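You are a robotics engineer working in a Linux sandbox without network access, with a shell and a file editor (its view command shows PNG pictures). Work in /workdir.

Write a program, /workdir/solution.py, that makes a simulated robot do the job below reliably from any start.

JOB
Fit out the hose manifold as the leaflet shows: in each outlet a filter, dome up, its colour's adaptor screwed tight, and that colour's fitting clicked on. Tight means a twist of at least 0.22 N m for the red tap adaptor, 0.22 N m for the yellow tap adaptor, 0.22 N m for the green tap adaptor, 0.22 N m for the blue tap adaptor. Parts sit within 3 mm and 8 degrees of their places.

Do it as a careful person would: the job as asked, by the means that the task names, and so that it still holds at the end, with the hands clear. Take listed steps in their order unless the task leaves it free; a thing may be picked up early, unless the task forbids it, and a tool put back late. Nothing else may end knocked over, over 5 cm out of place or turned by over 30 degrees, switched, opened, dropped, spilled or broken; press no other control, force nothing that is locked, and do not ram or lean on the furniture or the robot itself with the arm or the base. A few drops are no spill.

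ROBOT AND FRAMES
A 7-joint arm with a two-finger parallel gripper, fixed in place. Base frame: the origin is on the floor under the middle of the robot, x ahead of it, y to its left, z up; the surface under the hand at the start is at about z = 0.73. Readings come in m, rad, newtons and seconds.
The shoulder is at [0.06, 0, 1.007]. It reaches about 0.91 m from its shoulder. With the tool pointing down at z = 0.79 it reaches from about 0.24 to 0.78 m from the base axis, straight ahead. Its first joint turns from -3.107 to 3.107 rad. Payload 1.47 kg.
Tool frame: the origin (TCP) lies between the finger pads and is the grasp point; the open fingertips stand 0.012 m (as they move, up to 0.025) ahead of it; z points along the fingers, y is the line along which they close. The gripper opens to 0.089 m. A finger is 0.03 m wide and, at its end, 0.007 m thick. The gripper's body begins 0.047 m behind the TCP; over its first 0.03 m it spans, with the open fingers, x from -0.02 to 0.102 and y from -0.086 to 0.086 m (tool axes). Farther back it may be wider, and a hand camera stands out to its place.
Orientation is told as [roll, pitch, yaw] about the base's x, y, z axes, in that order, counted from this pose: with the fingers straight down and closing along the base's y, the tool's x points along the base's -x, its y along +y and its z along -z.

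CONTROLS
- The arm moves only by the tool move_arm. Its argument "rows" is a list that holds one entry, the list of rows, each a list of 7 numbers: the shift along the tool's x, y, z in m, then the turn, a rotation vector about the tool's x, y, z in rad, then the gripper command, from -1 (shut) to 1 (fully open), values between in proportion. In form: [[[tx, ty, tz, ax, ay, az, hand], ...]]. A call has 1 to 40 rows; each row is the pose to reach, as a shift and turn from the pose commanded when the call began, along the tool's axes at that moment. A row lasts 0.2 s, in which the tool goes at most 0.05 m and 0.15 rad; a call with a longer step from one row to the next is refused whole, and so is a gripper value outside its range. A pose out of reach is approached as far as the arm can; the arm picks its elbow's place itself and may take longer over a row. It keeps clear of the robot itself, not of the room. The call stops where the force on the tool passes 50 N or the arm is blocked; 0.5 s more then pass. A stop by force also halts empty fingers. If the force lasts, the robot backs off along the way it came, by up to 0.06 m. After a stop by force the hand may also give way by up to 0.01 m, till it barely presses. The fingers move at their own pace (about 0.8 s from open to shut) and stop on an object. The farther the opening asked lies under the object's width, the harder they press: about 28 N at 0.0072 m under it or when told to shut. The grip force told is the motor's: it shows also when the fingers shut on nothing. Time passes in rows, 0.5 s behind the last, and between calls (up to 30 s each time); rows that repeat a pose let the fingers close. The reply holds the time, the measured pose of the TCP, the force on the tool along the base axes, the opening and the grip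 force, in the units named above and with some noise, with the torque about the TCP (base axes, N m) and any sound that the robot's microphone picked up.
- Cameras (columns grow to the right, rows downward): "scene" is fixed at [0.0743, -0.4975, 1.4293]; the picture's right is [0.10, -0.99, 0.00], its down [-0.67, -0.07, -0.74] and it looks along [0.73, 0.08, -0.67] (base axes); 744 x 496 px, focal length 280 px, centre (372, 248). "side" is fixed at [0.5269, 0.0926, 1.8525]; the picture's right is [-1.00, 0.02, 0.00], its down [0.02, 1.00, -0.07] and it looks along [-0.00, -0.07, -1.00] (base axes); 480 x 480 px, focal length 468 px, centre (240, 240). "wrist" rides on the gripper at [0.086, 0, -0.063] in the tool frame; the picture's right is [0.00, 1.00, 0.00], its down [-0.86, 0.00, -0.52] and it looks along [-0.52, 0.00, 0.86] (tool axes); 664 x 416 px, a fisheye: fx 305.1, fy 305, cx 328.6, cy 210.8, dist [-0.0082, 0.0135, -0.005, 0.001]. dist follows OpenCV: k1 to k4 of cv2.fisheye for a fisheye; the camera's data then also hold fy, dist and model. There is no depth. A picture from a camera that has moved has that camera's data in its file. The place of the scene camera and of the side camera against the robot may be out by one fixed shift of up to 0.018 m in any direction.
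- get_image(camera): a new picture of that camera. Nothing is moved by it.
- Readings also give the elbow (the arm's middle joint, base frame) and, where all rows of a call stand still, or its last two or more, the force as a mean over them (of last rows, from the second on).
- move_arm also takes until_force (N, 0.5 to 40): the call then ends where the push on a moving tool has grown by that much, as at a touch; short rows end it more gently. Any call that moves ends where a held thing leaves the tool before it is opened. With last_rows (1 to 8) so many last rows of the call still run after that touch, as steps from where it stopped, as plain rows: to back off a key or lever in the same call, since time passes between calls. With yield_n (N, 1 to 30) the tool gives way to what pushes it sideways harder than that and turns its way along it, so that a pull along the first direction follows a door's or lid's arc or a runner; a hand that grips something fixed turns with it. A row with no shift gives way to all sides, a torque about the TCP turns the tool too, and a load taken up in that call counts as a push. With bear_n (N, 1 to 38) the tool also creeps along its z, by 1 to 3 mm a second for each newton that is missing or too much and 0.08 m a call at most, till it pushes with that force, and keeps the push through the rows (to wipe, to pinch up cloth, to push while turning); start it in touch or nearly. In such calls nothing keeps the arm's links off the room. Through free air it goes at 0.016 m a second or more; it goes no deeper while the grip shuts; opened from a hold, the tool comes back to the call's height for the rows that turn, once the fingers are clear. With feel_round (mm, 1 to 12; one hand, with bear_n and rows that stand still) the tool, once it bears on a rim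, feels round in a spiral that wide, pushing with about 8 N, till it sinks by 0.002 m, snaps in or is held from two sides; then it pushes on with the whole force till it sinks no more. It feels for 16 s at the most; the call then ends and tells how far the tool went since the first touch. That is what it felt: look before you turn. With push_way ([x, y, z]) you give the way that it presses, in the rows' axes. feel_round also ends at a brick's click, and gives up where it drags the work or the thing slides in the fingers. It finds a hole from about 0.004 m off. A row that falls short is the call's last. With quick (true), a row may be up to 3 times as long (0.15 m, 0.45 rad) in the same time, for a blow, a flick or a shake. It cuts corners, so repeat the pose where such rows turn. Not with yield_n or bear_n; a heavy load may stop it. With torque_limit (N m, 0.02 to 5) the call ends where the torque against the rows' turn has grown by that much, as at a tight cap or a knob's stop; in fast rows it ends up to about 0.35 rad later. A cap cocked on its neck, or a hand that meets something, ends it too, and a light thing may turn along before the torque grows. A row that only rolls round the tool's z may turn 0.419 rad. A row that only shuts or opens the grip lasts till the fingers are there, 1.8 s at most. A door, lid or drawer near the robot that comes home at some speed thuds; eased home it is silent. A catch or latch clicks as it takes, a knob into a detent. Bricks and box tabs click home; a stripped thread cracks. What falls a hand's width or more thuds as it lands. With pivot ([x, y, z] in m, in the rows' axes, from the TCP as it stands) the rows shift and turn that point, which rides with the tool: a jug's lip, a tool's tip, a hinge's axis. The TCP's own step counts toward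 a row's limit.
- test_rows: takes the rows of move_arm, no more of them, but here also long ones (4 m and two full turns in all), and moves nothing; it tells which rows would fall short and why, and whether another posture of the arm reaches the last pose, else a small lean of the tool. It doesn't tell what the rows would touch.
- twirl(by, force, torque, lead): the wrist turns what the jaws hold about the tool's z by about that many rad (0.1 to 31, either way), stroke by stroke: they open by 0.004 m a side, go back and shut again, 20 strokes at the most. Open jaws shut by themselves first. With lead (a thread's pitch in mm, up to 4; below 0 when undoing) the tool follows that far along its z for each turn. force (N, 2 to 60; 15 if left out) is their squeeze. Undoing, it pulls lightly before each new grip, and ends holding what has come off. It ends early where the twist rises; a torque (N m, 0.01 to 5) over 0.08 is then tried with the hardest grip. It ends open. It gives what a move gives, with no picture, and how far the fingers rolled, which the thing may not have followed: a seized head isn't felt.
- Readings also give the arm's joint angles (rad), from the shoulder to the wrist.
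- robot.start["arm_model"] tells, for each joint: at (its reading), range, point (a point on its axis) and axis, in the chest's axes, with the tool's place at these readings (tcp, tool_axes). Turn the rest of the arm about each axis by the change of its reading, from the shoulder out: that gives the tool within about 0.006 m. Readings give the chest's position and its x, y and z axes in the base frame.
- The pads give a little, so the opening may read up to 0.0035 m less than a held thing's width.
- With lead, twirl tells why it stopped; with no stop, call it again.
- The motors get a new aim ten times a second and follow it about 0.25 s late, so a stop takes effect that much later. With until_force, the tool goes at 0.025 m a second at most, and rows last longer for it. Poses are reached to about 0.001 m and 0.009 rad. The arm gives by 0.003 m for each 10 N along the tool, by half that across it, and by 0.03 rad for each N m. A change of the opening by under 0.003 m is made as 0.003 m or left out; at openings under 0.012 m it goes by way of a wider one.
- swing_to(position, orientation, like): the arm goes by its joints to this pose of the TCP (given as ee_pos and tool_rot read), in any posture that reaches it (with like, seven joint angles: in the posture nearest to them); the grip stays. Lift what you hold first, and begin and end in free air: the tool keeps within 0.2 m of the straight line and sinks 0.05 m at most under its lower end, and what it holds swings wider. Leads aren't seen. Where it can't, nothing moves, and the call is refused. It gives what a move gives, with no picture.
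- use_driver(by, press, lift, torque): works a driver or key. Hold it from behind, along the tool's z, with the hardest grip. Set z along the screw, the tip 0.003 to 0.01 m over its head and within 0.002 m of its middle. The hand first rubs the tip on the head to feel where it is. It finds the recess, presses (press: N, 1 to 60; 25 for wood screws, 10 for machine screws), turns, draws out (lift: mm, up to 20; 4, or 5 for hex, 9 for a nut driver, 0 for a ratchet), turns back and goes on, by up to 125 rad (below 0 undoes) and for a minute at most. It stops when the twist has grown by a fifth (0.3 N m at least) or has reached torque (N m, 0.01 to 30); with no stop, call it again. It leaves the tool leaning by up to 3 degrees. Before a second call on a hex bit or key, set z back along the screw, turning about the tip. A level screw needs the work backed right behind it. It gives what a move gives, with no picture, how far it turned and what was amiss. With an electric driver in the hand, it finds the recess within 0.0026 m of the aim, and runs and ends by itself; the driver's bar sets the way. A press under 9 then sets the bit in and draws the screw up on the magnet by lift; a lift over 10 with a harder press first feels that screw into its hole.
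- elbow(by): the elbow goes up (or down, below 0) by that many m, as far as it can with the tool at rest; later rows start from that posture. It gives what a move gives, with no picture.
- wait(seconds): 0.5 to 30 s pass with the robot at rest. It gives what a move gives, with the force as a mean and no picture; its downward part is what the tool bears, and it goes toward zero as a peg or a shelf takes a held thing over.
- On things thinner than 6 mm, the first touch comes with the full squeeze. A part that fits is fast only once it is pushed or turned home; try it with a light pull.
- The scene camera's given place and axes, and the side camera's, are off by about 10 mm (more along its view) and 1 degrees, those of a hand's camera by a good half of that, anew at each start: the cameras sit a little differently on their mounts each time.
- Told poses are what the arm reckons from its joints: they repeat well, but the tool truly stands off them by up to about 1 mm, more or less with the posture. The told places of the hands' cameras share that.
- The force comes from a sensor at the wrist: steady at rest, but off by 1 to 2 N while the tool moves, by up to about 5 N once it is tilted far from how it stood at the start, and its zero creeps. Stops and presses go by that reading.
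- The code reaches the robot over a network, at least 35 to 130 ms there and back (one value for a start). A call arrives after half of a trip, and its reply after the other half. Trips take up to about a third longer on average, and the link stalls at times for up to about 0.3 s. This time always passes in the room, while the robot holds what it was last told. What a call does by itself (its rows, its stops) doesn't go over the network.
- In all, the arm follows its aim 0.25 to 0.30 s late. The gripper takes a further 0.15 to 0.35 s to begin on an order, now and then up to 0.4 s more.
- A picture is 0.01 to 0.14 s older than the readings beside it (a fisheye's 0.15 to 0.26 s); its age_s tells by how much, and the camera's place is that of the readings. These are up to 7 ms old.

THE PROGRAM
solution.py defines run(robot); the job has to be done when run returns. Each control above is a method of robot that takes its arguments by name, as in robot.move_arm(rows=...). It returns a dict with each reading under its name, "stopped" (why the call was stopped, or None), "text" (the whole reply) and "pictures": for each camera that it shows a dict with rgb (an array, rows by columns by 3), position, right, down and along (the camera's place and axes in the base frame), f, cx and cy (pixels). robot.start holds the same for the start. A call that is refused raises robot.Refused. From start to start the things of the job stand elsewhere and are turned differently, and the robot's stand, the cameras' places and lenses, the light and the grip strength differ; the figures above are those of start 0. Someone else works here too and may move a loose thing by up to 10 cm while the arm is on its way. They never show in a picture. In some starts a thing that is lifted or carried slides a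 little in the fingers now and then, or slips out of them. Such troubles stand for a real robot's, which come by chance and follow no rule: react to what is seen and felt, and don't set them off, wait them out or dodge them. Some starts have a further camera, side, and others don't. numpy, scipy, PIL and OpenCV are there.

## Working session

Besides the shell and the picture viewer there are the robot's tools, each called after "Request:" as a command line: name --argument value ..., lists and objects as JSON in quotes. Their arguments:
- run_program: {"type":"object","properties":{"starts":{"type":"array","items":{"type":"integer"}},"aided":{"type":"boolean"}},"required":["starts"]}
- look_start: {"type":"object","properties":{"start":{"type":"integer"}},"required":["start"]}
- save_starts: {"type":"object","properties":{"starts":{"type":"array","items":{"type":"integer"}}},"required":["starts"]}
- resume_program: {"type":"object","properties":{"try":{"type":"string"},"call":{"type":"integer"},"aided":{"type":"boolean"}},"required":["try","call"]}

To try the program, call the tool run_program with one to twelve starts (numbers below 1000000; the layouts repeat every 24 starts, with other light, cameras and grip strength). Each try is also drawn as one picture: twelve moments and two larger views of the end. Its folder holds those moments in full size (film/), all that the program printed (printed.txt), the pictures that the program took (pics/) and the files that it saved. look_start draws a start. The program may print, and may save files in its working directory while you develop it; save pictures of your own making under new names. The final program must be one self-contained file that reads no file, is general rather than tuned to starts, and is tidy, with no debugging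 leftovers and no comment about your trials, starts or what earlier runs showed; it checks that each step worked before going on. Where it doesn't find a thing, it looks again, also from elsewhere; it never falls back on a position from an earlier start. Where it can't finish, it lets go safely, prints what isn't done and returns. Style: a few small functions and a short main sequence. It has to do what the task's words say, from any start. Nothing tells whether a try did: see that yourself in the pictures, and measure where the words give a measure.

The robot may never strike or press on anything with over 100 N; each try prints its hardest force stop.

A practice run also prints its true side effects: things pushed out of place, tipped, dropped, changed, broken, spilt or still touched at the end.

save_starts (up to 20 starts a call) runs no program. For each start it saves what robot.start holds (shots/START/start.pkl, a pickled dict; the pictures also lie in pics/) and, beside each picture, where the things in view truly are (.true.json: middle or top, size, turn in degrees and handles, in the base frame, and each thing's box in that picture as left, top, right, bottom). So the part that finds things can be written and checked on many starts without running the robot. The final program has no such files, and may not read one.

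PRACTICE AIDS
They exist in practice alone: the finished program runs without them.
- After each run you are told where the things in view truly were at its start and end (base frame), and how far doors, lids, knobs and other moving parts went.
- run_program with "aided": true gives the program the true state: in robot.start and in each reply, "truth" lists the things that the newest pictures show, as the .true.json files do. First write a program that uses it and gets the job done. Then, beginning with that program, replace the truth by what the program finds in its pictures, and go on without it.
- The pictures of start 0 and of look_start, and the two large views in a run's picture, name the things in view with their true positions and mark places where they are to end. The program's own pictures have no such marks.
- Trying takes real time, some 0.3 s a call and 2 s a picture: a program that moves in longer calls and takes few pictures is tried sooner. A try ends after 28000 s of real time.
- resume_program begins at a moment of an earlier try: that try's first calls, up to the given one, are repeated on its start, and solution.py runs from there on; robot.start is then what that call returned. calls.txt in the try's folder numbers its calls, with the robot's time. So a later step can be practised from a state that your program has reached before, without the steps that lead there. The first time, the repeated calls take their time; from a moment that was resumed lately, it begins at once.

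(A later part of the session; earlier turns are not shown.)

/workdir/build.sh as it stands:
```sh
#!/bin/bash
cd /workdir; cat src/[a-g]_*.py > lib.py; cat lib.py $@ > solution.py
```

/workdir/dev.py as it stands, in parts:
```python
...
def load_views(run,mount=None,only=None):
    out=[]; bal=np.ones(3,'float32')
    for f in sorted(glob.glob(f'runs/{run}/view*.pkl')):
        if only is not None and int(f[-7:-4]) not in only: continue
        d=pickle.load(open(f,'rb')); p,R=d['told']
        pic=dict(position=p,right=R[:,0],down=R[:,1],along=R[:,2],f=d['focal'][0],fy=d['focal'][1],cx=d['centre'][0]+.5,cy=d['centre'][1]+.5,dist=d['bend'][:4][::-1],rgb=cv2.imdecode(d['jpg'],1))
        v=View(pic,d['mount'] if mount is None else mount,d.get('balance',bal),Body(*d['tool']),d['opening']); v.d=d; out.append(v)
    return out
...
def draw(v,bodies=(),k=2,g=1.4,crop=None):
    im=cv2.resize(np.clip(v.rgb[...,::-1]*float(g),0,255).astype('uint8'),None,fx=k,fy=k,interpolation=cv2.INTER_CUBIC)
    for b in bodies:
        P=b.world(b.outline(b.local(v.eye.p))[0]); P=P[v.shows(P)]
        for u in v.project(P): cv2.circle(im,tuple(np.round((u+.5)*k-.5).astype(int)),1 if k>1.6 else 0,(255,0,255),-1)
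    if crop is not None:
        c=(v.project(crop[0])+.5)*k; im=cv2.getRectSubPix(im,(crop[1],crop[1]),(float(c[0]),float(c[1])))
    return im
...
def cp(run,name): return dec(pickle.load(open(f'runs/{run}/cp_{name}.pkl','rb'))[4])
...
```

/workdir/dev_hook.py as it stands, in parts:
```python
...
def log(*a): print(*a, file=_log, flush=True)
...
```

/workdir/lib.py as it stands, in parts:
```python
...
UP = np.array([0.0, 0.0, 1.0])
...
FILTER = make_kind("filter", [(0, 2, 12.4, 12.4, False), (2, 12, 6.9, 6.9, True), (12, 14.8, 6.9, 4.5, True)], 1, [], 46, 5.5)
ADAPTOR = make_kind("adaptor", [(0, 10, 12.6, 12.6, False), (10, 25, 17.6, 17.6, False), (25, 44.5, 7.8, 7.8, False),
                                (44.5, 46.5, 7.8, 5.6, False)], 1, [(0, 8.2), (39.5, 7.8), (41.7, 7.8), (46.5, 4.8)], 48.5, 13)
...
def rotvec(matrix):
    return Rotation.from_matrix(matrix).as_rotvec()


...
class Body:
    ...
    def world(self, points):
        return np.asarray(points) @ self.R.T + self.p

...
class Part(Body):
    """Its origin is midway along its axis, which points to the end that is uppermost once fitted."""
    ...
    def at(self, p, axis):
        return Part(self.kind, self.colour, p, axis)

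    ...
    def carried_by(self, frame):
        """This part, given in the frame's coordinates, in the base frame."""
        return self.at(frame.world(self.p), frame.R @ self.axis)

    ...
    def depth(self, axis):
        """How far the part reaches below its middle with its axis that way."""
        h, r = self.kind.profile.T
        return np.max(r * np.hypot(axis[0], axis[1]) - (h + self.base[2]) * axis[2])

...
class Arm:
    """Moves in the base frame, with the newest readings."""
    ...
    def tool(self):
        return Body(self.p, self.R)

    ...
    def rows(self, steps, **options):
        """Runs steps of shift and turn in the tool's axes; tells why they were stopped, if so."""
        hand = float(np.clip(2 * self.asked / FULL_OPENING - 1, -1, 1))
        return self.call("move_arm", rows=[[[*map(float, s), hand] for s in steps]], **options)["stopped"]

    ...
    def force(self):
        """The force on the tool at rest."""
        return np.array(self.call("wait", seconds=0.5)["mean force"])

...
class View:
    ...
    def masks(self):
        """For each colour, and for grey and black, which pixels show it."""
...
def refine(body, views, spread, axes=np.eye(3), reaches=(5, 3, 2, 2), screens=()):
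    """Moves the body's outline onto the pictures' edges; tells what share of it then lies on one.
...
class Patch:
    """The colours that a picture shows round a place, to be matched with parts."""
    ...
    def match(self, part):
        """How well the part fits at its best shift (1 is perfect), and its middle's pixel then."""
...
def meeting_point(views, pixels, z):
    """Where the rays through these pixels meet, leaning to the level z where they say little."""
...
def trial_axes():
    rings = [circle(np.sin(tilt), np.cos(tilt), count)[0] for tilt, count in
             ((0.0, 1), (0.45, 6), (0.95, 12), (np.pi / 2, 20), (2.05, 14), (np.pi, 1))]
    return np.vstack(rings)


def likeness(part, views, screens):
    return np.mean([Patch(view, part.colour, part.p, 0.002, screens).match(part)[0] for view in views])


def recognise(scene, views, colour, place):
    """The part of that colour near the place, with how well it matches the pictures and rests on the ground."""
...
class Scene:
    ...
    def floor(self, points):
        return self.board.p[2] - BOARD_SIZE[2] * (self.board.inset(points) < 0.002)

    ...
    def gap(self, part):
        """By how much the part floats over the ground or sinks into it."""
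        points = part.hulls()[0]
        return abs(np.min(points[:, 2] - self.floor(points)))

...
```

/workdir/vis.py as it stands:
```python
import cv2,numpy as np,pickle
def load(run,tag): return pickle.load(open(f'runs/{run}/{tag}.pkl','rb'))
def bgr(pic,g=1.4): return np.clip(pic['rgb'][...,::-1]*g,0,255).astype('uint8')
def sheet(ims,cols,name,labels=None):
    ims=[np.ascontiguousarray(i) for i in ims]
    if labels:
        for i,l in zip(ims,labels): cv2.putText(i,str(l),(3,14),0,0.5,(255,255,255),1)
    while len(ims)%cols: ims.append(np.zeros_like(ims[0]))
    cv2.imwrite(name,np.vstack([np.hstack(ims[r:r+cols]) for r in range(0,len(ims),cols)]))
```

```bash
cd /workdir && for s in 1 3 5; do echo $s; grep -E -A4 "^held filter" runs/012_start$s/log.txt | grep -E "^held|stopped|^short" | cut -c1-170; done
```

```text
1
held filter [0.0002 0.     0.0218] [-0.003 -0.    -1.   ] | 0.62 [-0.5422  0.0999  0.3604] 0.00 | 0.89 [-5.0081 -0.0864  4.1295] 0.04 23
87 move_arm 19 {'until_force': 3} t 144.4 [ 0.5669 -0.0833  0.8292] w 0.0123 F [-0.7  0.   0.5] g 10.2 stopped in row 9: the force on the tool changed by as much as was a
short 0.0072913169206235695
held filter [ 0.0004 -0.      0.0236] [ 0. -0. -1.] | 0.62 [-0.7924  0.1159  0.3076] 0.00 | 0.78 [-5.1896 -0.0654  4.0481] 0.04 29
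116 move_arm 19 {'until_force': 3} t 183.6 [ 0.551  -0.0152  0.8305] w 0.0123 F [-0.3  0.2  0. ] g 10.2 stopped in row 8: the force on the tool changed by as much as was 
short 0.006941960044336337
held filter [0.0003 0.     0.0233] [-0.002 -0.    -1.   ] | 0.54 [-1.5538  0.1537 -0.2997] 0.00 | 0.69 [-6.1855 -0.0883  3.592 ] 0.01 35
145 move_arm 19 {'until_force': 3} t 223.1 [0.5347 0.0529 0.8298] w 0.0123 F [-0.6  0.   0.7] g 10.8 stopped in row 8: the force on the tool changed by as much as was ask
short 0.007082989837789655
held filter [-0.0149  0.      0.0234] [ 0.6427 -0.     -0.7661] | 0.76 [-0.5177  0.1571  0.058 ] 0.00 | 0.64 [-4.9572 -0.0953  3.9002] 0.01 41
178 move_arm 14 {'until_force': 3} t 270.2 [0.6327 0.1142 0.7763] w 0.0123 F [-1.2 -1.   0.4] g 9.8 stopped in row 11: the force on the tool changed by as much as was ask
held filter [-0.0002  0.      0.0224] [ 0.003 -0.    -1.   ] | 0.38 [-0.8562  0.1104 -0.1976] 0.00 | 0.67 [-5.8118 -0.0883  3.7659] 0.03 45
201 move_arm 19 {'until_force': 3} t 304.2 [0.5187 0.1216 0.8295] w 0.0123 F [-0.3  0.2  0.5] g 10.0 stopped in row 7: the force on the tool changed by as much as was ask
short 0.007585805209934349
3
held filter [ 0.     -0.      0.0235] [ 0.002 -0.    -1.   ] | 0.63 [-1.051   0.3874 -0.1876] 0.00 | 0.63 [-5.4302  0.2022  4.1055] 0.01 28
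111 move_arm 20 {'until_force': 3} t 180.8 [ 0.4917 -0.0569  0.8251] w 0.0125 F [-0.3 -0.8  0.3] g 12.1 stopped in row 9: the force on the tool changed by as much as was 
short 0.006413200206076275
held filter [0.0009 0.     0.0228] [-0.002 -0.    -1.   ] | 0.67 [-1.0168  0.4932 -0.1118] 0.00 | 0.67 [-5.2352  0.3092  4.219 ] 0.00 34
140 move_arm 19 {'until_force': 3} t 222.8 [0.4955 0.0133 0.8251] w 0.0125 F [ 0.  -0.8  0.1] g 11.2 stopped in row 8: the force on the tool changed by as much as was ask
short 0.006711635832991503
held filter [-0.0006  0.      0.0222] [ 0.004 -0.    -1.   ] | 0.54 [-0.0799  0.2514  0.1017] 0.00 | 0.65 [-4.685   0.0176  4.4613] 0.01 40
169 move_arm 19 {'until_force': 3} t 261.3 [0.5055 0.0825 0.8294] w 0.0125 F [-0.3 -0.3  0.3] g 13.2 stopped in row 8: the force on the tool changed by as much as was ask
short 0.007146304593970587
held filter [-0.0001 -0.      0.0224] [-0.002 -0.    -1.   ] | 0.56 [-0.6393  0.2161 -0.1264] 0.00 | 0.67 [-5.1977 -0.0066  4.1553] 0.03 56
229 move_arm 5 {'until_force': 5} t 350.0 [0.5049 0.083  0.8389] w 0.0121 F [ 0.1 -0.2  0. ] g 12.0 stopped in row 5: the force on the tool changed by as much as was aske
short 0.016691814285412554
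held filter [-0.0053 -0.      0.0266] [ 0.0286 -0.     -0.9996] | 0.74 [-0.1116  0.0598 -0.3492] 0.00 | 0.73 [ 2.4141  0.2692 -3.0441] 0.01 57
held filter [-0.0054  0.0001  0.0262] [ 0.0287  0.0001 -0.9996] | 0.67 [ 0.3361  0.1965 -0.0516] 0.00 | 0.72 [ 2.8075  0.3132 -2.813 ] 0.00 58
238 move_arm 13 {'until_force': 3} t 364.1 [0.3852 0.0812 0.7594] w 0.0121 F [-0.1 -0.3 -0.2] g 11.7 stopped in row 13: the force on the tool changed by as much as was as
held filter [-0.0008 -0.      0.0229] [ 0.005 -0.    -1.   ] | 0.62 [-0.1369  0.0931 -0.3379] 0.00 | 0.77 [-5.3257  0.0952  4.1928] 0.01 65
273 move_arm 5 {'until_force': 5} t 413.2 [0.5057 0.0828 0.8387] w 0.0121 F [-0.4 -0.5  0.4] g 13.6 stopped in row 5: the force on the tool changed by as much as was aske
short 0.01611872927717173
held filter [-0.0061  0.0001  0.0271] [ 0.0169  0.0001 -0.9999] | 0.69 [ 0.1412 -0.215  -0.2135] 0.00 | 0.77 [ 2.7464 -0.0209 -2.8361] 0.00 66
held filter [-0.006  -0.0001  0.0269] [ 0.0169  0.0001 -0.9999] | 0.67 [ 0.4116  0.2021 -0.0116] 0.00 | 0.63 [-4.816   0.1166  4.5782] 0.06 67
282 move_arm 14 {'until_force': 3} t 427.9 [0.3865 0.0806 0.7594] w 0.0121 F [ 0.  -0.6 -0.1] g 13.4 stopped in row 14: the force on the tool changed by as much as was as
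held filter [ 0.0006 -0.      0.0232] [-0. -0. -1.] | 0.54 [-0.7977  0.2556 -0.1027] 0.00 | 0.61 [-5.3574  0.1402  4.1467] 0.02 74
317 move_arm 6 {'until_force': 5} t 478.3 [0.4998 0.0836 0.8392] w 0.0125 F [-0.3 -0.5  1. ] g 14.2 stopped in row 6: the force on the tool changed by as much as was aske
short 0.020553804541664444
held filter [-0.0002  0.0003  0.0231] [-0.      0.0001 -1.    ] | 0.65 [-0.3596  0.0731  0.1222] 0.00 | 0.69 [-2.5365 -0.0061  2.6407] 0.02 75
held filter [-0.0006  0.0003  0.0232] [-0.      0.0002 -1.    ] | 0.57 [-0.0249 -0.0395  0.264 ] 0.00 | 0.73 [-3.8894 -0.1019  4.6885] 0.01 76
326 move_arm 13 {'until_force': 3} t 492.7 [0.6254 0.1207 0.7724] w 0.0125 F [-0.4 -0.4  0.1] g 13.6 stopped in row 13: the force on the tool changed by as much as was as
held filter [-0.0001 -0.      0.0232] [ 0. -0. -1.] | 0.56 [-0.8777  0.3136 -0.0099] 0.00 | 0.77 [-5.0844  0.0785  4.1981] 0.01 83
357 move_arm 5 {'until_force': 5} t 538.9 [0.5045 0.0821 0.839 ] w 0.0121 F [-0.3 -0.3  0.9] g 14.1 stopped in row 5: the force on the tool changed by as much as was aske
short 0.01616388714752448
held filter [-0.0052  0.0001  0.0274] [ 0.0085  0.     -1.    ] | 0.77 [ 0.3834 -0.0602 -0.0792] 0.00 | 0.77 [ 2.8038  0.1739 -2.736 ] 0.02 84
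held filter [-0.0048  0.      0.0273] [ 0.0086 -0.     -1.    ] | 0.70 [-0.0406 -0.0118 -0.2473] 0.00 | 0.81 [ 2.5159  0.1823 -2.9513] 0.01 85
366 move_arm 13 {'until_force': 3} t 552.7 [0.3832 0.0808 0.76  ] w 0.0121 F [-0.3 -0.2 -0.3] g 14.4 stopped in row 11: the force on the tool changed by as much as was as
held filter [0.0003 0.     0.0235] [-0.002 -0.    -1.   ] | 0.64 [-0.4012  0.1415  0.0808] 0.00 | 0.78 [-4.8541 -0.0157  4.3633] 0.02 92
401 move_arm 5 {'until_force': 5} t 602.2 [0.5046 0.0824 0.84  ] w 0.0121 F [-0.5 -0.3 -0.7] g 11.8 stopped in row 5: the force on the tool changed by as much as was aske
short 0.01661541487885365
held filter [-0.0046 -0.      0.0279] [ 0.0155  0.     -0.9999] | 0.63 [ 0.2529 -0.0561 -0.1968] 0.00 | 0.73 [ 2.7493  0.1942 -2.9291] 0.02 93
held filter [-0.0018  0.0002  0.0249] [ 0.0344  0.0001 -0.9994] | 0.66 [-0.1919  0.1776  0.0264] 0.00 | 0.69 [-4.7141 -0.0959  4.4094] 0.03 94
410 move_arm 13 {'until_force': 3} t 616.2 [0.383  0.0819 0.7604] w 0.0121 F [-0.2 -0.4 -0.6] g 11.4 stopped in row 11: the force on the tool changed by as much as was as
held filter [-0.0002  0.      0.0226] [ 0.002 -0.    -1.   ] | 0.58 [-0.4231  0.0611  0.0501] 0.00 | 0.77 [-4.9196 -0.0242  4.2926] 0.01 101
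445 move_arm 5 {'until_force': 5} t 665.3 [0.5043 0.0832 0.8387] w 0.0125 F [-0.2  0.   0. ] g 11.5 stopped in row 5: the force on the tool changed by as much as was aske
short 0.01634467016252472
held filter [-0.0051 -0.      0.0269] [ 0.0141  0.     -0.9999] | 0.77 [ 0.1599  0.0317 -0.2589] 0.00 | 0.78 [ 2.6724  0.1412 -2.8637] 0.01 102
held filter [-0.0049  0.      0.0266] [ 0.0141  0.0001 -0.9999] | 0.74 [ 0.2367 -0.0047 -0.2173] 0.00 | 0.73 [ 2.7087  0.079  -2.8126] 0.00 103
454 move_arm 13 {'until_force': 3} t 679.7 [0.3861 0.081  0.7595] w 0.0125 F [-0.7  0.2 -0.4] g 12.0 stopped in row 13: the force on the tool changed by as much as was as
held filter [-0.0007 -0.      0.023 ] [ 0.002 -0.    -1.   ] | 0.58 [-0.313   0.1607 -0.1837] 0.00 | 0.73 [-5.2275  0.1108  4.2752] 0.01 110
489 move_arm 6 {'until_force': 5} t 730.1 [0.5054 0.0828 0.8389] w 0.0121 F [-0.6  0.1 -0.1] g 13.9 stopped in row 6: the force on the tool changed by as much as was aske
short 0.01623198504252099
5
held filter [ 0.     -0.      0.0231] [ 0.001 -0.    -1.   ] | 0.62 [-1.5206  0.1518 -0.12  ] 0.00 | 0.77 [-5.7904  0.0119  3.6281] 0.01 22
84 move_arm 20 {'until_force': 3} t 137.7 [0.5159 0.1009 0.8296] w 0.0119 F [ 0.2 -0.2  0.3] g 14.8 stopped in row 9: the force on the tool changed by as much as was aske
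short 0.006519390175973694
held filter [-0.0007 -0.      0.0232] [ 0. -0. -1.] | 0.46 [-0.9083  0.4073  0.1476] 0.00 | 0.74 [-5.3449  0.3411  4.026 ] 0.01 31
123 move_arm 6 {'until_force': 5} t 196.7 [0.516  0.1006 0.8396] w 0.0125 F [ 0.2 -0.2  0.3] g 11.8 stopped in row 6: the force on the tool changed by as much as was aske
short 0.016063505982150117
held filter [-0.006   0.0003  0.0272] [ 0.0094  0.0002 -1.    ] | 0.71 [ 0.1386  0.0336 -0.3711] 0.00 | 0.57 [-5.6268 -0.2132  3.9947] 0.06 32
held filter [-0.0059  0.0004  0.0269] [ 0.0094  0.0002 -1.    ] | 0.77 [ 0.3139 -0.0628 -0.1119] 0.00 | 0.57 [ 4.8203 -0.0813 -4.2124] 0.01 33
132 move_arm 13 {'until_force': 3} t 211.2 [0.6421 0.1076 0.7721] w 0.0125 F [ 0.1 -0.4  0.7] g 12.4 stopped in row 13: the force on the tool changed by as much as was as
held filter [-0.0001  0.      0.0221] [ 0. -0. -1.] | 0.58 [-0.9961  0.138   0.1036] 0.00 | 0.68 [-5.5915  0.0006  3.9244] 0.02 40
163 move_arm 6 {'until_force': 5} t 259.4 [0.5164 0.101  0.8385] w 0.0125 F [ 0.  -0.3  0.9] g 13.7 stopped in row 6: the force on the tool changed by as much as was aske
short 0.016112495963309326
held filter [-0.0057  0.      0.026 ] [ 0.021   0.0001 -0.9998] | 0.75 [-0.0605  0.279  -0.2684] 0.00 | 0.69 [ 2.556   0.3094 -2.6014] 0.00 41
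held filter [-0.0057  0.0003  0.0258] [ 0.021   0.0002 -0.9998] | 0.45 [ 0.5439 -0.0228  0.0645] 0.00 | 0.61 [ 4.8069  0.0031 -4.4037] 0.01 42
172 move_arm 14 {'until_force': 3} t 274.5 [0.6392 0.1051 0.7711] w 0.0125 F [0.3 0.  0.8] g 13.7 stopped in row 11: the force on the tool changed by as much as was asked
held filter [-0.0001  0.      0.0226] [ 0. -0. -1.] | 0.61 [-1.0486  0.3539  0.0544] 0.00 | 0.79 [-5.5314  0.2517  3.8515] 0.02 49
203 move_arm 5 {'until_force': 5} t 320.8 [0.5157 0.1013 0.8385] w 0.0119 F [ 0.4 -0.1  0.5] g 14.6 stopped in row 5: the force on the tool changed by as much as was aske
short 0.015584462177958947
held filter [-0.0056  0.0003  0.0265] [ 0.0168  0.0002 -0.9999] | 0.73 [ 0.3291 -0.0098 -0.3238] 0.00 | 0.62 [-5.4516 -0.2963  4.0501] 0.07 50
held filter [-0.0053  0.0002  0.0261] [ 0.0168  0.0002 -0.9999] | 0.59 [0.5936 0.0557 0.0079] 0.00 | 0.64 [ 4.9956  0.0882 -4.2161] 0.01 51
held filter [ 0.0009 -0.      0.0225] [-0.005 -0.    -1.   ] | 0.64 [-1.3437  0.4286 -0.037 ] 0.00 | 0.78 [-5.6822  0.2671  3.8552] 0.01 58
243 move_arm 6 {'until_force': 5} t 382.8 [0.5157 0.1002 0.8385] w 0.0119 F [0.2 0.  0.2] g 13.8 stopped in row 6: the force on the tool changed by as much as was asked; 
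short 0.015651412578533752
held filter [-0.0048  0.0003  0.0264] [ 0.0018  0.0001 -1.    ] | 0.74 [ 0.3147  0.0836 -0.2304] 0.00 | 0.73 [-5.4168 -0.1958  4.1233] 0.07 59
held filter [-0.0045  0.0004  0.0261] [ 0.0018  0.0001 -1.    ] | 0.67 [ 0.1947 -0.2232 -0.2719] 0.00 | 0.65 [ 4.6228  0.0327 -4.1331] 0.01 60
252 move_arm 13 {'until_force': 3} t 398.9 [0.6422 0.1065 0.7714] w 0.0119 F [0.3 0.  0.3] g 13.9 stopped in row 13: the force on the tool changed by as much as was asked
held filter [-0.0007 -0.      0.0236] [ 0. -0. -1.] | 0.61 [-1.1145  0.3726 -0.0764] 0.00 | 0.74 [-5.6808  0.065   3.7673] 0.02 67
283 move_arm 5 {'until_force': 5} t 446.4 [0.5172 0.1011 0.8396] w 0.0119 F [0.7 0.  0.3] g 12.8 stopped in row 5: the force on the tool changed by as much as was asked; 
short 0.015544463018318133
held filter [-0.0063  0.0001  0.0274] [ 0.0206  0.0001 -0.9998] | 0.76 [ 0.3425  0.2267 -0.0623] 0.00 | 0.62 [-5.2991  0.0328  4.2425] 0.07 68
held filter [-0.006   0.0003  0.0273] [ 0.0206  0.0002 -0.9998] | 0.54 [ 0.4738 -0.0792 -0.1124] 0.00 | 0.64 [ 4.7398 -0.0296 -4.2903] 0.01 69
292 move_arm 14 {'until_force': 3} t 460.4 [0.639  0.1048 0.7721] w 0.0119 F [0.4 0.1 0.3] g 13.3 stopped in row 10: the force on the tool changed by as much as was asked
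held filter [-0.      0.      0.0231] [ 0. -0. -1.] | 0.65 [-1.0774  0.3567  0.0488] 0.00 | 0.78 [-5.4159  0.2193  3.9341] 0.01 76
323 move_arm 6 {'until_force': 5} t 507.6 [0.516  0.1001 0.8392] w 0.0119 F [0.4 0.  0.5] g 14.6 stopped in row 6: the force on the tool changed by as much as was asked; 
short 0.01587298556008998
held filter [-0.0054  0.0002  0.027 ] [ 0.0087  0.0001 -1.    ] | 0.79 [ 0.2319  0.0735 -0.3212] 0.00 | 0.64 [-5.4527 -0.2425  4.0407] 0.06 77
held filter [-0.0052  0.0003  0.0267] [ 0.0087  0.0001 -1.    ] | 0.70 [ 0.3668  0.0758 -0.1682] 0.00 | 0.55 [-5.5156 -0.2633  4.142 ] 0.04 78
332 move_arm 14 {'until_force': 3} t 522.1 [0.6419 0.1071 0.7717] w 0.0119 F [0.8 0.2 0.7] g 14.4 stopped in row 14: the force on the tool changed by as much as was asked
held filter [-0.0003  0.      0.0239] [-0.002 -0.    -1.   ] | 0.57 [-1.2933  0.4908 -0.1535] 0.00 | 0.64 [ 1.2564 -0.0622 -3.1979] 0.07 85
363 move_arm 6 {'until_force': 5} t 568.8 [0.5115 0.0988 0.84  ] w 0.0119 F [ 0.  -0.3  0.6] g 14.1 stopped in row 6: the force on the tool changed by as much as was aske
short 0.019743915671106782
```

```bash
cd /workdir && cat > t9.py <<'EOF'
from dev import *
ims=[];labs=[]
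for run,idx,p in (('012_start0',24,[-0.0002,0,0.0239]),('012_start0',30,[-0.0001,0,0.0234]),('012_start3',28,[0,0,0.0235]),('012_start3',40,[0,0,0.0235])):
    v=load_views(run,only=[idx])[0]
    for d in ([0,0,0],[-0.0049,0.0003,0.0042]):
        h=Part(FILTER,'black',np.add(p,d),-UP).carried_by(v.tool)
        ims.append(draw(v,[h],k=4,g=1.6,crop=(v.tool.world(p),400))); labs.append(run+str(idx))
sheet(ims,4,'v/a.png',labs)
EOF
python t9.py
```

```text
(no output)
```

View /workdir/v/a.png

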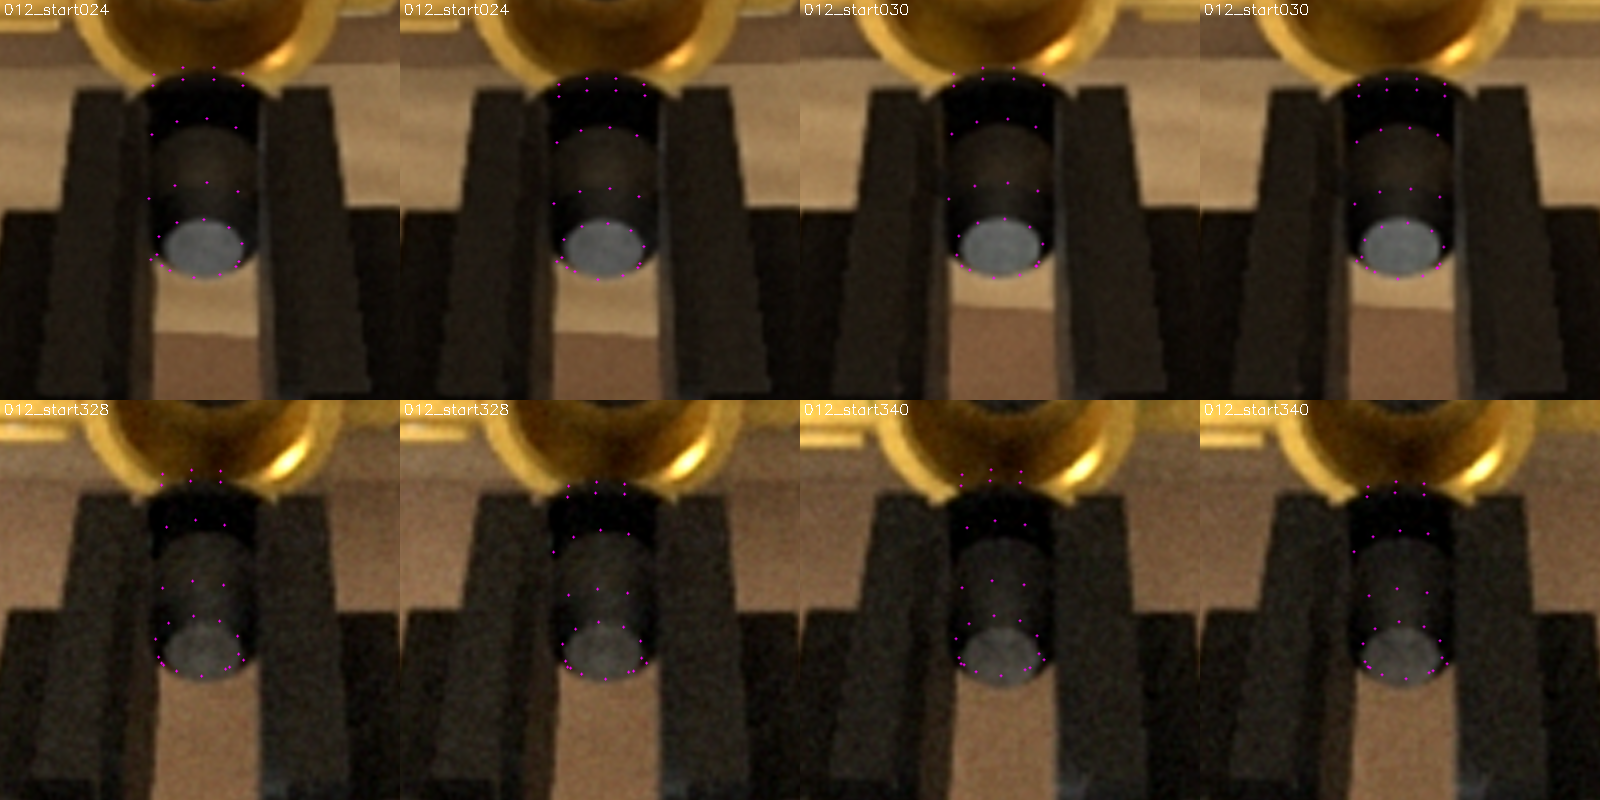

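```bash
cd /workdir && cat > t9.py <<'EOF'
from dev import *
ims=[];labs=[]
for i in (93,94,95,96,106,107,111,112):
    v=load_views('012_start0',only=[i])[0]
    ims.append(draw(v,[],k=1.6,g=1.6,crop=(v.tool.world([0,0,0.02]),400))); labs.append(str(i))
sheet(ims,4,'v/a.png',labs)
EOF
python t9.py; sed -n '286,305p;340,350p;360,369p' runs/012_start0/log.txt | cut -c1-190
```

```text
407 swing_to   t 733.9 [ 0.6037 -0.0352  0.8493] w 0.0889 F [0.4 0.4 0.1] g 0.1  
410 swing_to   t 738.4 [0.6045 0.0194 0.8489] w 0.0889 F [ 0.8  0.1 -0.5] g 0.1  
413 swing_to   t 743.6 [ 0.6439 -0.0051  0.8396] w 0.0889 F [ 0.1 -0.4 -0.2] g 0.1  
414 move_arm 2  t 745.3 [ 0.6438 -0.0053  0.8394] w 0.0549 F [ 0.1 -0.5 -0.2] g 0.2  
pick yellow adaptor [ 0.737  -1.1991 -0.    ] 0.22 0.84 93
417 move_arm 1  t 747.6 [ 0.6455 -0.0065  0.8204] w 0.0549 F [ 0.  -0.7  0. ] g 0.1  
418 move_arm 9 {'until_force': 6} t 750.1 [ 0.6442 -0.0065  0.7782] w 0.0549 F [-0.1 -0.6  0.1] g 0.1  
419 move_arm 2  t 751.7 [ 0.6443 -0.0067  0.7782] w 0.038 F [ 0.  -0.5 -0.1] g 27.4  
420 move_arm 5  t 753.4 [ 0.6438 -0.0068  0.8378] w 0.038 F [ 0.1 -0.1 -0.8] g 27.7  
421 swing_to   t 754.5 [ 0.6191 -0.0064  0.8971] w 0.038 F [-0.1 -0.1 -0.5] g 27.8  
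422 swing_to   t 755.7 [0.5646 0.1755 0.9293] w 0.038 F [ 0.3 -0.3  0. ] g 27.9  
423 swing_to   t 756.7 [0.5882 0.1828 0.8696] w 0.038 F [ 0.1 -0.7 -0.6] g 27.9  
held yellow adaptor [ 0.0005 -0.      0.0129] [-0.002 -0.    -1.   ] | 1.64 [ 0.2706 -0.328   0.2929] 0.00 | 1.81 [ 4.2057 -0.9418  3.5417] 0.63 94
TROUBLE the yellow adaptor has turned in the fingers
426 move_arm 5 {'until_force': 12} t 760.4 [0.5881 0.1825 0.8924] w 0.038 F [ 0.1 -0.4 -0.5] g 28.1  
held yellow adaptor [ 0.0047 -0.0009  0.0165] [ 0.5867 -0.     -0.8098] | 2.04 [-0.3564 -0.5061 -0.0227] 0.00 | 1.89 [ 0.1834  0.4599 -3.996 ] 0.14 95
429 swing_to   t 763.8 [0.5756 0.179  0.9209] w 0.038 F [ 0.  -0.2 -0.4] g 28.5  
430 swing_to   t 766.1 [0.3982 0.1935 0.8537] w 0.038 F [ 0.   0.4 -0.2] g 27.6  
431 swing_to   t 767.3 [0.4092 0.198  0.8233] w 0.038 F [ 0.4  0.4 -0.3] g 28.7  
held yellow adaptor [ 0.0044 -0.0014  0.0165] [ 0.5867  0.0009 -0.8098] | 2.18 [ 0.4257  0.2333 -0.4696] 0.00 | 2.18 [ 4.4808  0.2741 -3.8358] 0.56 96
pick yellow adaptor [-0.2988  0.2861  0.    ] 0.41 0.91 106
482 move_arm 1  t 851.6 [0.378  0.2107 0.8074] w 0.0484 F [-0.1 -0.6 -0.4] g 0.1  
483 move_arm 8 {'until_force': 6} t 854.0 [0.3796 0.2115 0.7685] w 0.0484 F [-0.3 -0.8 -0.2] g 0.0  
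484 move_arm 2  t 855.6 [0.3795 0.2114 0.7683] w 0.0364 F [ 0.  -0.6 -0.2] g 27.7  
485 move_arm 4  t 857.3 [0.3788 0.2119 0.8285] w 0.0364 F [-0.1 -0.6 -0.4] g 27.3  
486 swing_to   t 858.3 [0.3679 0.2062 0.8582] w 0.0364 F [ 0.  -0.4 -0.2] g 27.7  
487 swing_to   t 860.5 [0.3982 0.2068 0.8515] w 0.0364 F [ 0.8 -0.2 -0.5] g 27.6  
488 swing_to   t 861.5 [0.4082 0.2131 0.8216] w 0.0364 F [ 0.9  0.  -0.5] g 28.3  
held yellow adaptor [0.001  0.     0.0154] [ 0.8175 -0.     -0.5759] | 2.09 [ 0.2912 -0.1988  0.2377] 0.00 | 2.33 [3.6603 0.2213 5.331 ] 0.63 107
491 move_arm 1  t 864.4 [0.4029 0.217  0.8214] w 0.0364 F [ 1.1  0.1 -0.6] g 27.9  
492 move_arm 11 {'until_force': 5} t 867.3 [0.4028 0.2157 0.7678] w 0.0359 F [ 1.1  0.  -0.7] g 28.0  
505 swing_to   t 891.9 [0.4212 0.1891 0.8269] w 0.0889 F [ 0.1 -0.4 -0.4] g 0.2  
506 move_arm 2  t 893.5 [0.421  0.1892 0.827 ] w 0.0549 F [ 0.2 -0.5 -0.3] g 0.0  
pick yellow adaptor [-0.875   0.0738  0.    ] 0.12 0.76 110
509 move_arm 1  t 895.8 [0.4197 0.1894 0.8075] w 0.0549 F [ 0.1 -0.6 -0.4] g 0.1  
510 move_arm 9 {'until_force': 6} t 898.3 [0.42   0.1902 0.7678] w 0.0549 F [-0.1 -0.7  0.8] g 0.2  
511 move_arm 2  t 899.7 [0.4214 0.1897 0.772 ] w 0.0377 F [ 0.2 -2.3  8.4] g 27.5  
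512 move_arm 5  t 901.4 [0.4201 0.19   0.8282] w 0.0377 F [ 0.3 -0.4 -0.5] g 28.0  
513 swing_to   t 903.0 [0.5889 0.1826 0.8749] w 0.0377 F [ 0.2 -0.9 -0.4] g 27.5  
held yellow adaptor [-0.0017 -0.      0.0187] [ 0.007 -0.    -1.   ] | 1.67 [0.9945 0.2214 0.2713] 0.00 | 1.83 [-1.1743 -0.9255  3.6434] 0.48 111
TROUBLE the yellow adaptor has turned in the fingers
```

View /workdir/v/a.png

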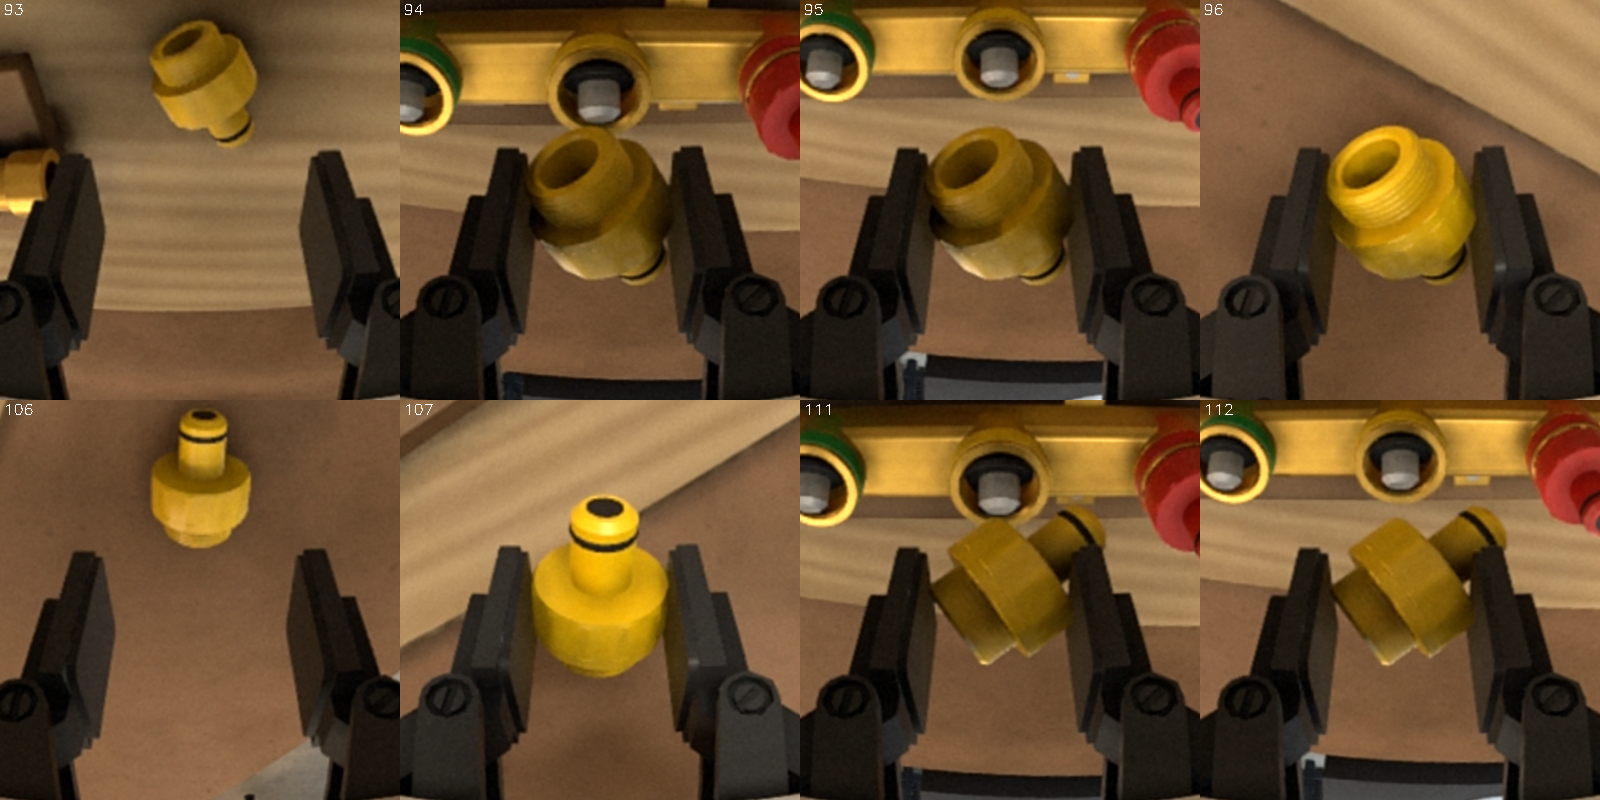

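```bash
cd /workdir && grep -h "^pick" runs/012_start*/log.txt | awk '{print $2,$3,$(NF-2),$(NF-1),$NF}' | sed 's/\[[^ ]*//' | sort | awk '{k=$1" "$2; a[k]=a[k]" "$(NF-2)"/"$(NF-1)} END{for(k in a) print k":"a[k]}' | cut -c1-420; cat > t9.py <<'EOF'
from dev import *
import lib
sc=cp('012_start0','5')
ims=[];labs=[]
for idx,place in (((91,92),[0.639,-0.008,0.76]),((104,105),[0.38,0.211,0.748]),((108,109),[0.42,0.19,0.748])):
    vs=load_views('012_start0',only=idx)
    s,p=recognise(sc,vs,'yellow',np.array(place)); print(s,p,p.p,p.axis,likeness(p,vs,[sc.manifold]))
    for v in vs:
        ims.append(draw(v,[p],k=2.4,g=1.4,crop=(p.p,260))); labs.append(str(idx))
        m=v.masks()['yellow']; v.rgb=np.dstack([m*180]*3).astype('uint8')
        ims.append(draw(v,[p],k=2.4,g=1.4,crop=(p.p,260))); labs.append(str(idx))
sheet(ims,4,'v/a.png',labs)
EOF
python t9.py
```

```text
green adaptor: 0.65/0.94 0.67/0.95 0.68/0.9 0.69/0.94 0.71/0.92 0.71/0.94 0.71/0.94 0.72/0.94 0.72/0.94 0.74/0.94 0.74/0.94 0.75/0.94 0.77/0.93 0.79/0.94
red adaptor: 0.64/0.94 0.66/0.94 0.67/0.94 0.67/0.94 0.67/0.95 0.67/0.95 0.68/0.91 0.68/0.93 0.68/0.93 0.68/0.95 0.69/0.94 0.7/0.94 0.72/0.94 0.73/0.93 0.74/0.93
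filter 0.91: 0.91/0.53 0.91/0.59 0.91/0.64 0.91/0.66 0.91/0.7
filter 0.82: 0.82/0.73
filter 0.92: 0.92/0.5 0.92/0.59
filter 0.83: 0.83/0.73
filter 0.93: 0.93/0.6 0.93/0.63
filter 0.85: 0.85/0.48 0.85/0.69
blue coupler: 0.71/0.77 0.71/0.87 0.77/0.85
filter 0.86: 0.86/0.47 0.86/0.52
filter 0.87: 0.87/0.51
blue adaptor: 0.62/0.88 0.62/0.89 0.63/0.87 0.63/0.89 0.65/0.89 0.66/0.88 0.66/0.89 0.68/0.88 0.69/0.91 0.71/0.87 0.71/0.9 0.71/0.9 0.71/0.9 0.71/0.9 0.73/0.9 0.75/0.9 0.76/0.9
green end: 0.82/0.98
filter 0.9: 0.9/0.8
filter 0.88: 0.88/0.46 0.88/0.49 0.88/0.57 0.88/0.57 0.88/0.59 0.88/0.66 0.88/0.7 0.88/0.71 0.88/0.72
yellow reducer: 0.7/0.67 0.71/0.7 0.71/0.73 0.72/0.82
yellow adaptor: 0.12/0.76 0.22/0.84 0.41/0.91 0.66/0.92 0.66/0.92 0.67/0.93 0.68/0.96 0.7/0.91 0.77/0.91 0.77/0.91 0.78/0.91 0.78/0.91 0.8/0.9
filter 0.89: 0.89/0.56 0.89/0.65
red coupler: 0.67/0.8 0.72/0.87 0.73/0.89
0.7098448692060886 yellow adaptor [ 0.6441 -0.0054  0.7652] [-0.  0.  1.] 0.8522376348890737
0.8778387665284788 yellow adaptor [0.3807 0.2071 0.7467] [ 0.4914 -0.8707 -0.019 ] 0.9585810221524507
0.8822007672398647 yellow adaptor [0.4252 0.1835 0.7469] [ 0.7292 -0.6842 -0.0077] 0.961173806626237
```

View /workdir/v/a.png

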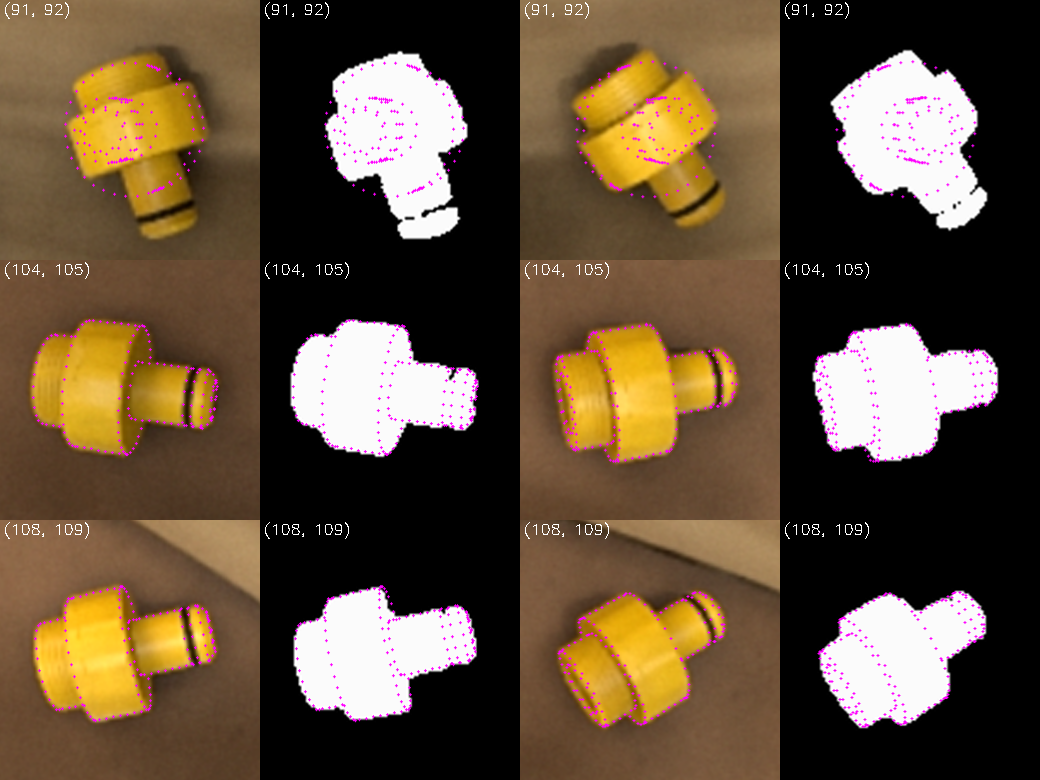

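```bash
cd /workdir && grep "^relay yellow" runs/012_start0/log.txt | cut -c1-200; cat > t9.py <<'EOF'
from dev import *
sc=scene=cp('012_start0','5')
print([(str(p),p.p,p.axis) for p in sc.parts if p.colour=='yellow'])
views=load_views('012_start0',only=(91,92)); place=np.array([0.639,-0.008,0.76]); colour='yellow'
screens = [scene.manifold, scene.leaflet]
patches = [Patch(view, colour, place, 0.018, screens) for view in views]
trials=[]
for part in (Part(kind, colour, place, axis) for kind in [ADAPTOR] for axis in trial_axes()):
    scores, pixels = zip(*(patch.match(part) for patch in patches))
    part.p = meeting_point(views, pixels, scene.floor(place) + part.depth(part.axis))
    trials.append((np.mean(scores) - 8 * scene.gap(part), part,scores,scene.gap(part)))
for s,p,sc_,g in sorted(trials,key=lambda t:-t[0])[:14]:
    q=p.at(p.p,p.axis); sh=refine(q,views,[0.005] * 3 + [0.25] * 3,reaches=(4,3,2,2))
    print(round(s,2),p.p,p.axis.round(2),np.round(sc_,2),round(g*1000,1),'->',round(sh,2),q.axis.round(2),round(likeness(q,views,screens),2),round(scene.gap(q)*1000,1))
EOF
python t9.py
```

```text
relay yellow adaptor [0.4125 0.2002 0.7457] [-0.3444 -0.8263 -0.4458] tool z [ 0.0765  0.1836 -0.98  ] -> [0.3797 0.2062 0.7476] [ 0.5   -0.866  0.   ] [ 0.1294 -0.2241 -0.9659]
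relay yellow adaptor [0.3797 0.2095 0.7529] [ 0.4335 -0.6771  0.5946] tool z [ 0.014  -0.0218 -0.9997] -> [0.4197 0.2062 0.7532] [0. 0. 1.] [ 0.7094 -0.4096 -0.5736]
relay yellow adaptor [0.4143 0.2408 0.747 ] [ 0.134  -0.9909 -0.0109] tool z [-0.0579  0.4286 -0.9017] -> [0.4197 0.2462 0.7532] [ 0. -0.  1.] [ 0.7849 -0.4532 -0.4226]
[('yellow adaptor', array([ 0.6394, -0.0081,  0.7592]), array([-0.9015, -0.4312, -0.0364])), ('yellow adaptor', array([ 0.6771, -0.4057,  0.7652]), array([-0.,  0.,  1.]))]
0.84 [ 0.6456 -0.0051  0.765 ] [0. 0. 1.] [0.85 0.84] 0.2 -> 0.32 [-0.02  0.06  1.  ] 0.85 2.1
0.84 [ 0.638  -0.0085  0.7594] [-0.8  -0.39 -0.46] [0.85 0.84] 0.7 -> 0.34 [-0.75 -0.46 -0.48] 0.83 0.1
0.83 [ 0.639  -0.0087  0.76  ] [-0.95 -0.31  0.  ] [0.82 0.84] 0.4 -> 0.81 [-0.9  -0.44 -0.  ] 0.92 0.5
0.82 [ 0.6472 -0.0051  0.7661] [ 0.43 -0.    0.9 ] [0.83 0.85] 2.3 -> 0.29 [0.46 0.12 0.88] 0.84 3.6
0.81 [ 0.6386 -0.0084  0.7585] [-0.81 -0.59 -0.  ] [0.82 0.82] 1.0 -> 0.81 [-0.9  -0.44  0.  ] 0.92 0.4
0.81 [ 0.6466 -0.0061  0.7645] [ 0.22 -0.38  0.9 ] [0.85 0.83] 3.9 -> 0.34 [ 0.17 -0.27  0.95] 0.85 2.7
0.81 [ 0.6391 -0.0082  0.7617] [-0.7  -0.41  0.58] [0.82 0.85] 4.0 -> 0.35 [-0.76 -0.31  0.57] 0.86 5.4
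0.8 [ 0.6434 -0.0054  0.7653] [-0.43 -0.    0.9 ] [0.81 0.85] 3.1 -> 0.27 [-0.45 -0.01  0.89] 0.83 2.7
0.8 [ 0.644  -0.0073  0.7656] [-0.22 -0.38  0.9 ] [0.85 0.8 ] 2.8 -> 0.28 [-0.23 -0.35  0.91] 0.83 2.5
0.79 [ 0.6447 -0.0035  0.7661] [-0.22  0.38  0.9 ] [0.78 0.85] 2.4 -> 0.33 [-0.28  0.36  0.89] 0.81 3.4
0.79 [ 0.646  -0.0035  0.7643] [0.22 0.38 0.9 ] [0.81 0.83] 4.1 -> 0.29 [0.26 0.42 0.87] 0.82 2.8
0.76 [ 0.6466 -0.0045  0.7656] [0.7  0.41 0.58] [0.75 0.77] 0.2 -> 0.33 [0.7  0.39 0.6 ] 0.76 1.5
0.75 [ 0.6421 -0.0097  0.7656] [-0.41 -0.7   0.58] [0.81 0.7 ] 0.2 -> 0.27 [-0.39 -0.65  0.66] 0.77 2.1
0.75 [ 0.6392 -0.006   0.7654] [-0.81 -0.    0.58] [0.72 0.79] 0.4 -> 0.28 [-0.77  0.02  0.64] 0.76 3.6
```

```bash
cd /workdir && cat > exp7.py <<'EOF'

def run(robot):
    arm=Arm(robot); arm.asked=0.0232
    arm.rows([[0,0,-0.02,0,0,0]]); p0=arm.p; R0=arm.R; cmd=np.zeros(3)
    seq=[(0,0,0)]*2+[(0,.3,0)]*6+[(0,-.3,0)]*8+[(0,1,0),(0,-1,0),(0,2,0),(0,-2,0),(0,0,5),(0,0,5),(0,0,-10)]+[(.3,0,0)]*6+[(-.3,0,0)]*8+[(1,0,0),(-1,0,0),(2,0,0),(-2,0,0),(0,0,5),(0,0,5),(0,0,-10),(0,10,0),(0,-10,0),(0,0,0),(0,-10,0),(0,10,0),(0,0,0)]
    for d in seq:
        cmd+=d; arm.rows([np.r_[np.array(d)/1000,0,0,0]]); a=(arm.p-p0)@R0*1000; r=rotvec(R0.T@arm.R)*1000; arm.force(); b=(arm.p-p0)@R0*1000
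        log('MAP',d,'err',(a-cmd).round(1),(b-cmd).round(1),r.round(0))
EOF
./build.sh dev_hook.py exp7.py
```

```text
(no output)
```

Request:
resume_program --try "012_start0" --call 226

```text
start 0: the program ran to its end; ended at 467 s after 101 calls; force stops 0; side effects: mf adaptor red is still touched; picture: runs/015_start0/film.png
truly, at the start (base frame, m): hose manifold middle [0.583, 0.274, 0.771], turned 96.0 degrees; filter washer middle [0.748, 0.1, 0.749], turned 78.0 degrees; filter washer middle [0.714, -0.26, 0.749], turned 167.0 degrees; filter washer middle [0.472, 0.029, 0.749], turned -48.0 degrees; filter washer middle [0.475, -0.149, 0.749], turned -144.0 degrees; red tap adaptor middle [0.536, -0.259, 0.76], turned -165.0 degrees; red hose coupler middle [0.713, -0.051, 0.758], turned -164.0 degrees; yellow tap adaptor middle [0.639, -0.008, 0.76], turned 117.0 degrees; yellow drip reducer middle [0.683, -0.421, 0.758], turned -157.0 degrees; green tap adaptor middle [0.707, -0.211, 0.76], turned 174.0 degrees; green end stop middle [0.682, 0.351, 0.758], turned 119.0 degrees; blue tap adaptor middle [0.748, -0.106, 0.76], turned 119.0 degrees; blue hose coupler middle [0.743, -0.371, 0.758], turned -144.0 degrees; hose manifold board middle [0.619, -0.034, 0.736], turned -89.0 degrees
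truly, at the end (base frame, m): hose manifold middle [0.584, 0.216, 0.771], turned 97.0 degrees; filter washer middle [0.579, 0.253, 0.801], turned 46.0 degrees; filter washer middle [0.57, 0.322, 0.801], turned -108.0 degrees; filter washer middle [0.596, 0.114, 0.801], turned -54.0 degrees; filter washer middle [0.587, 0.184, 0.801], turned -114.0 degrees; red tap adaptor middle [0.597, 0.115, 0.876], turned -74.0 degrees; red hose coupler middle [0.713, -0.051, 0.758], turned -164.0 degrees; yellow tap adaptor middle [0.639, -0.008, 0.76], turned 117.0 degrees; yellow drip reducer middle [0.683, -0.421, 0.758], turned -157.0 degrees; green tap adaptor middle [0.707, -0.211, 0.76], turned 174.0 degrees; green end stop middle [0.682, 0.351, 0.758], turned 119.0 degrees; blue tap adaptor middle [0.748, -0.106, 0.76], turned 119.0 degrees; blue hose coupler middle [0.743, -0.371, 0.758], turned -144.0 degrees; hose manifold board middle [0.619, -0.034, 0.736], turned -89.0 degrees; hose manifold leaflet middle [0.907, -0.046, 0.863], turned -89.0 degrees
```

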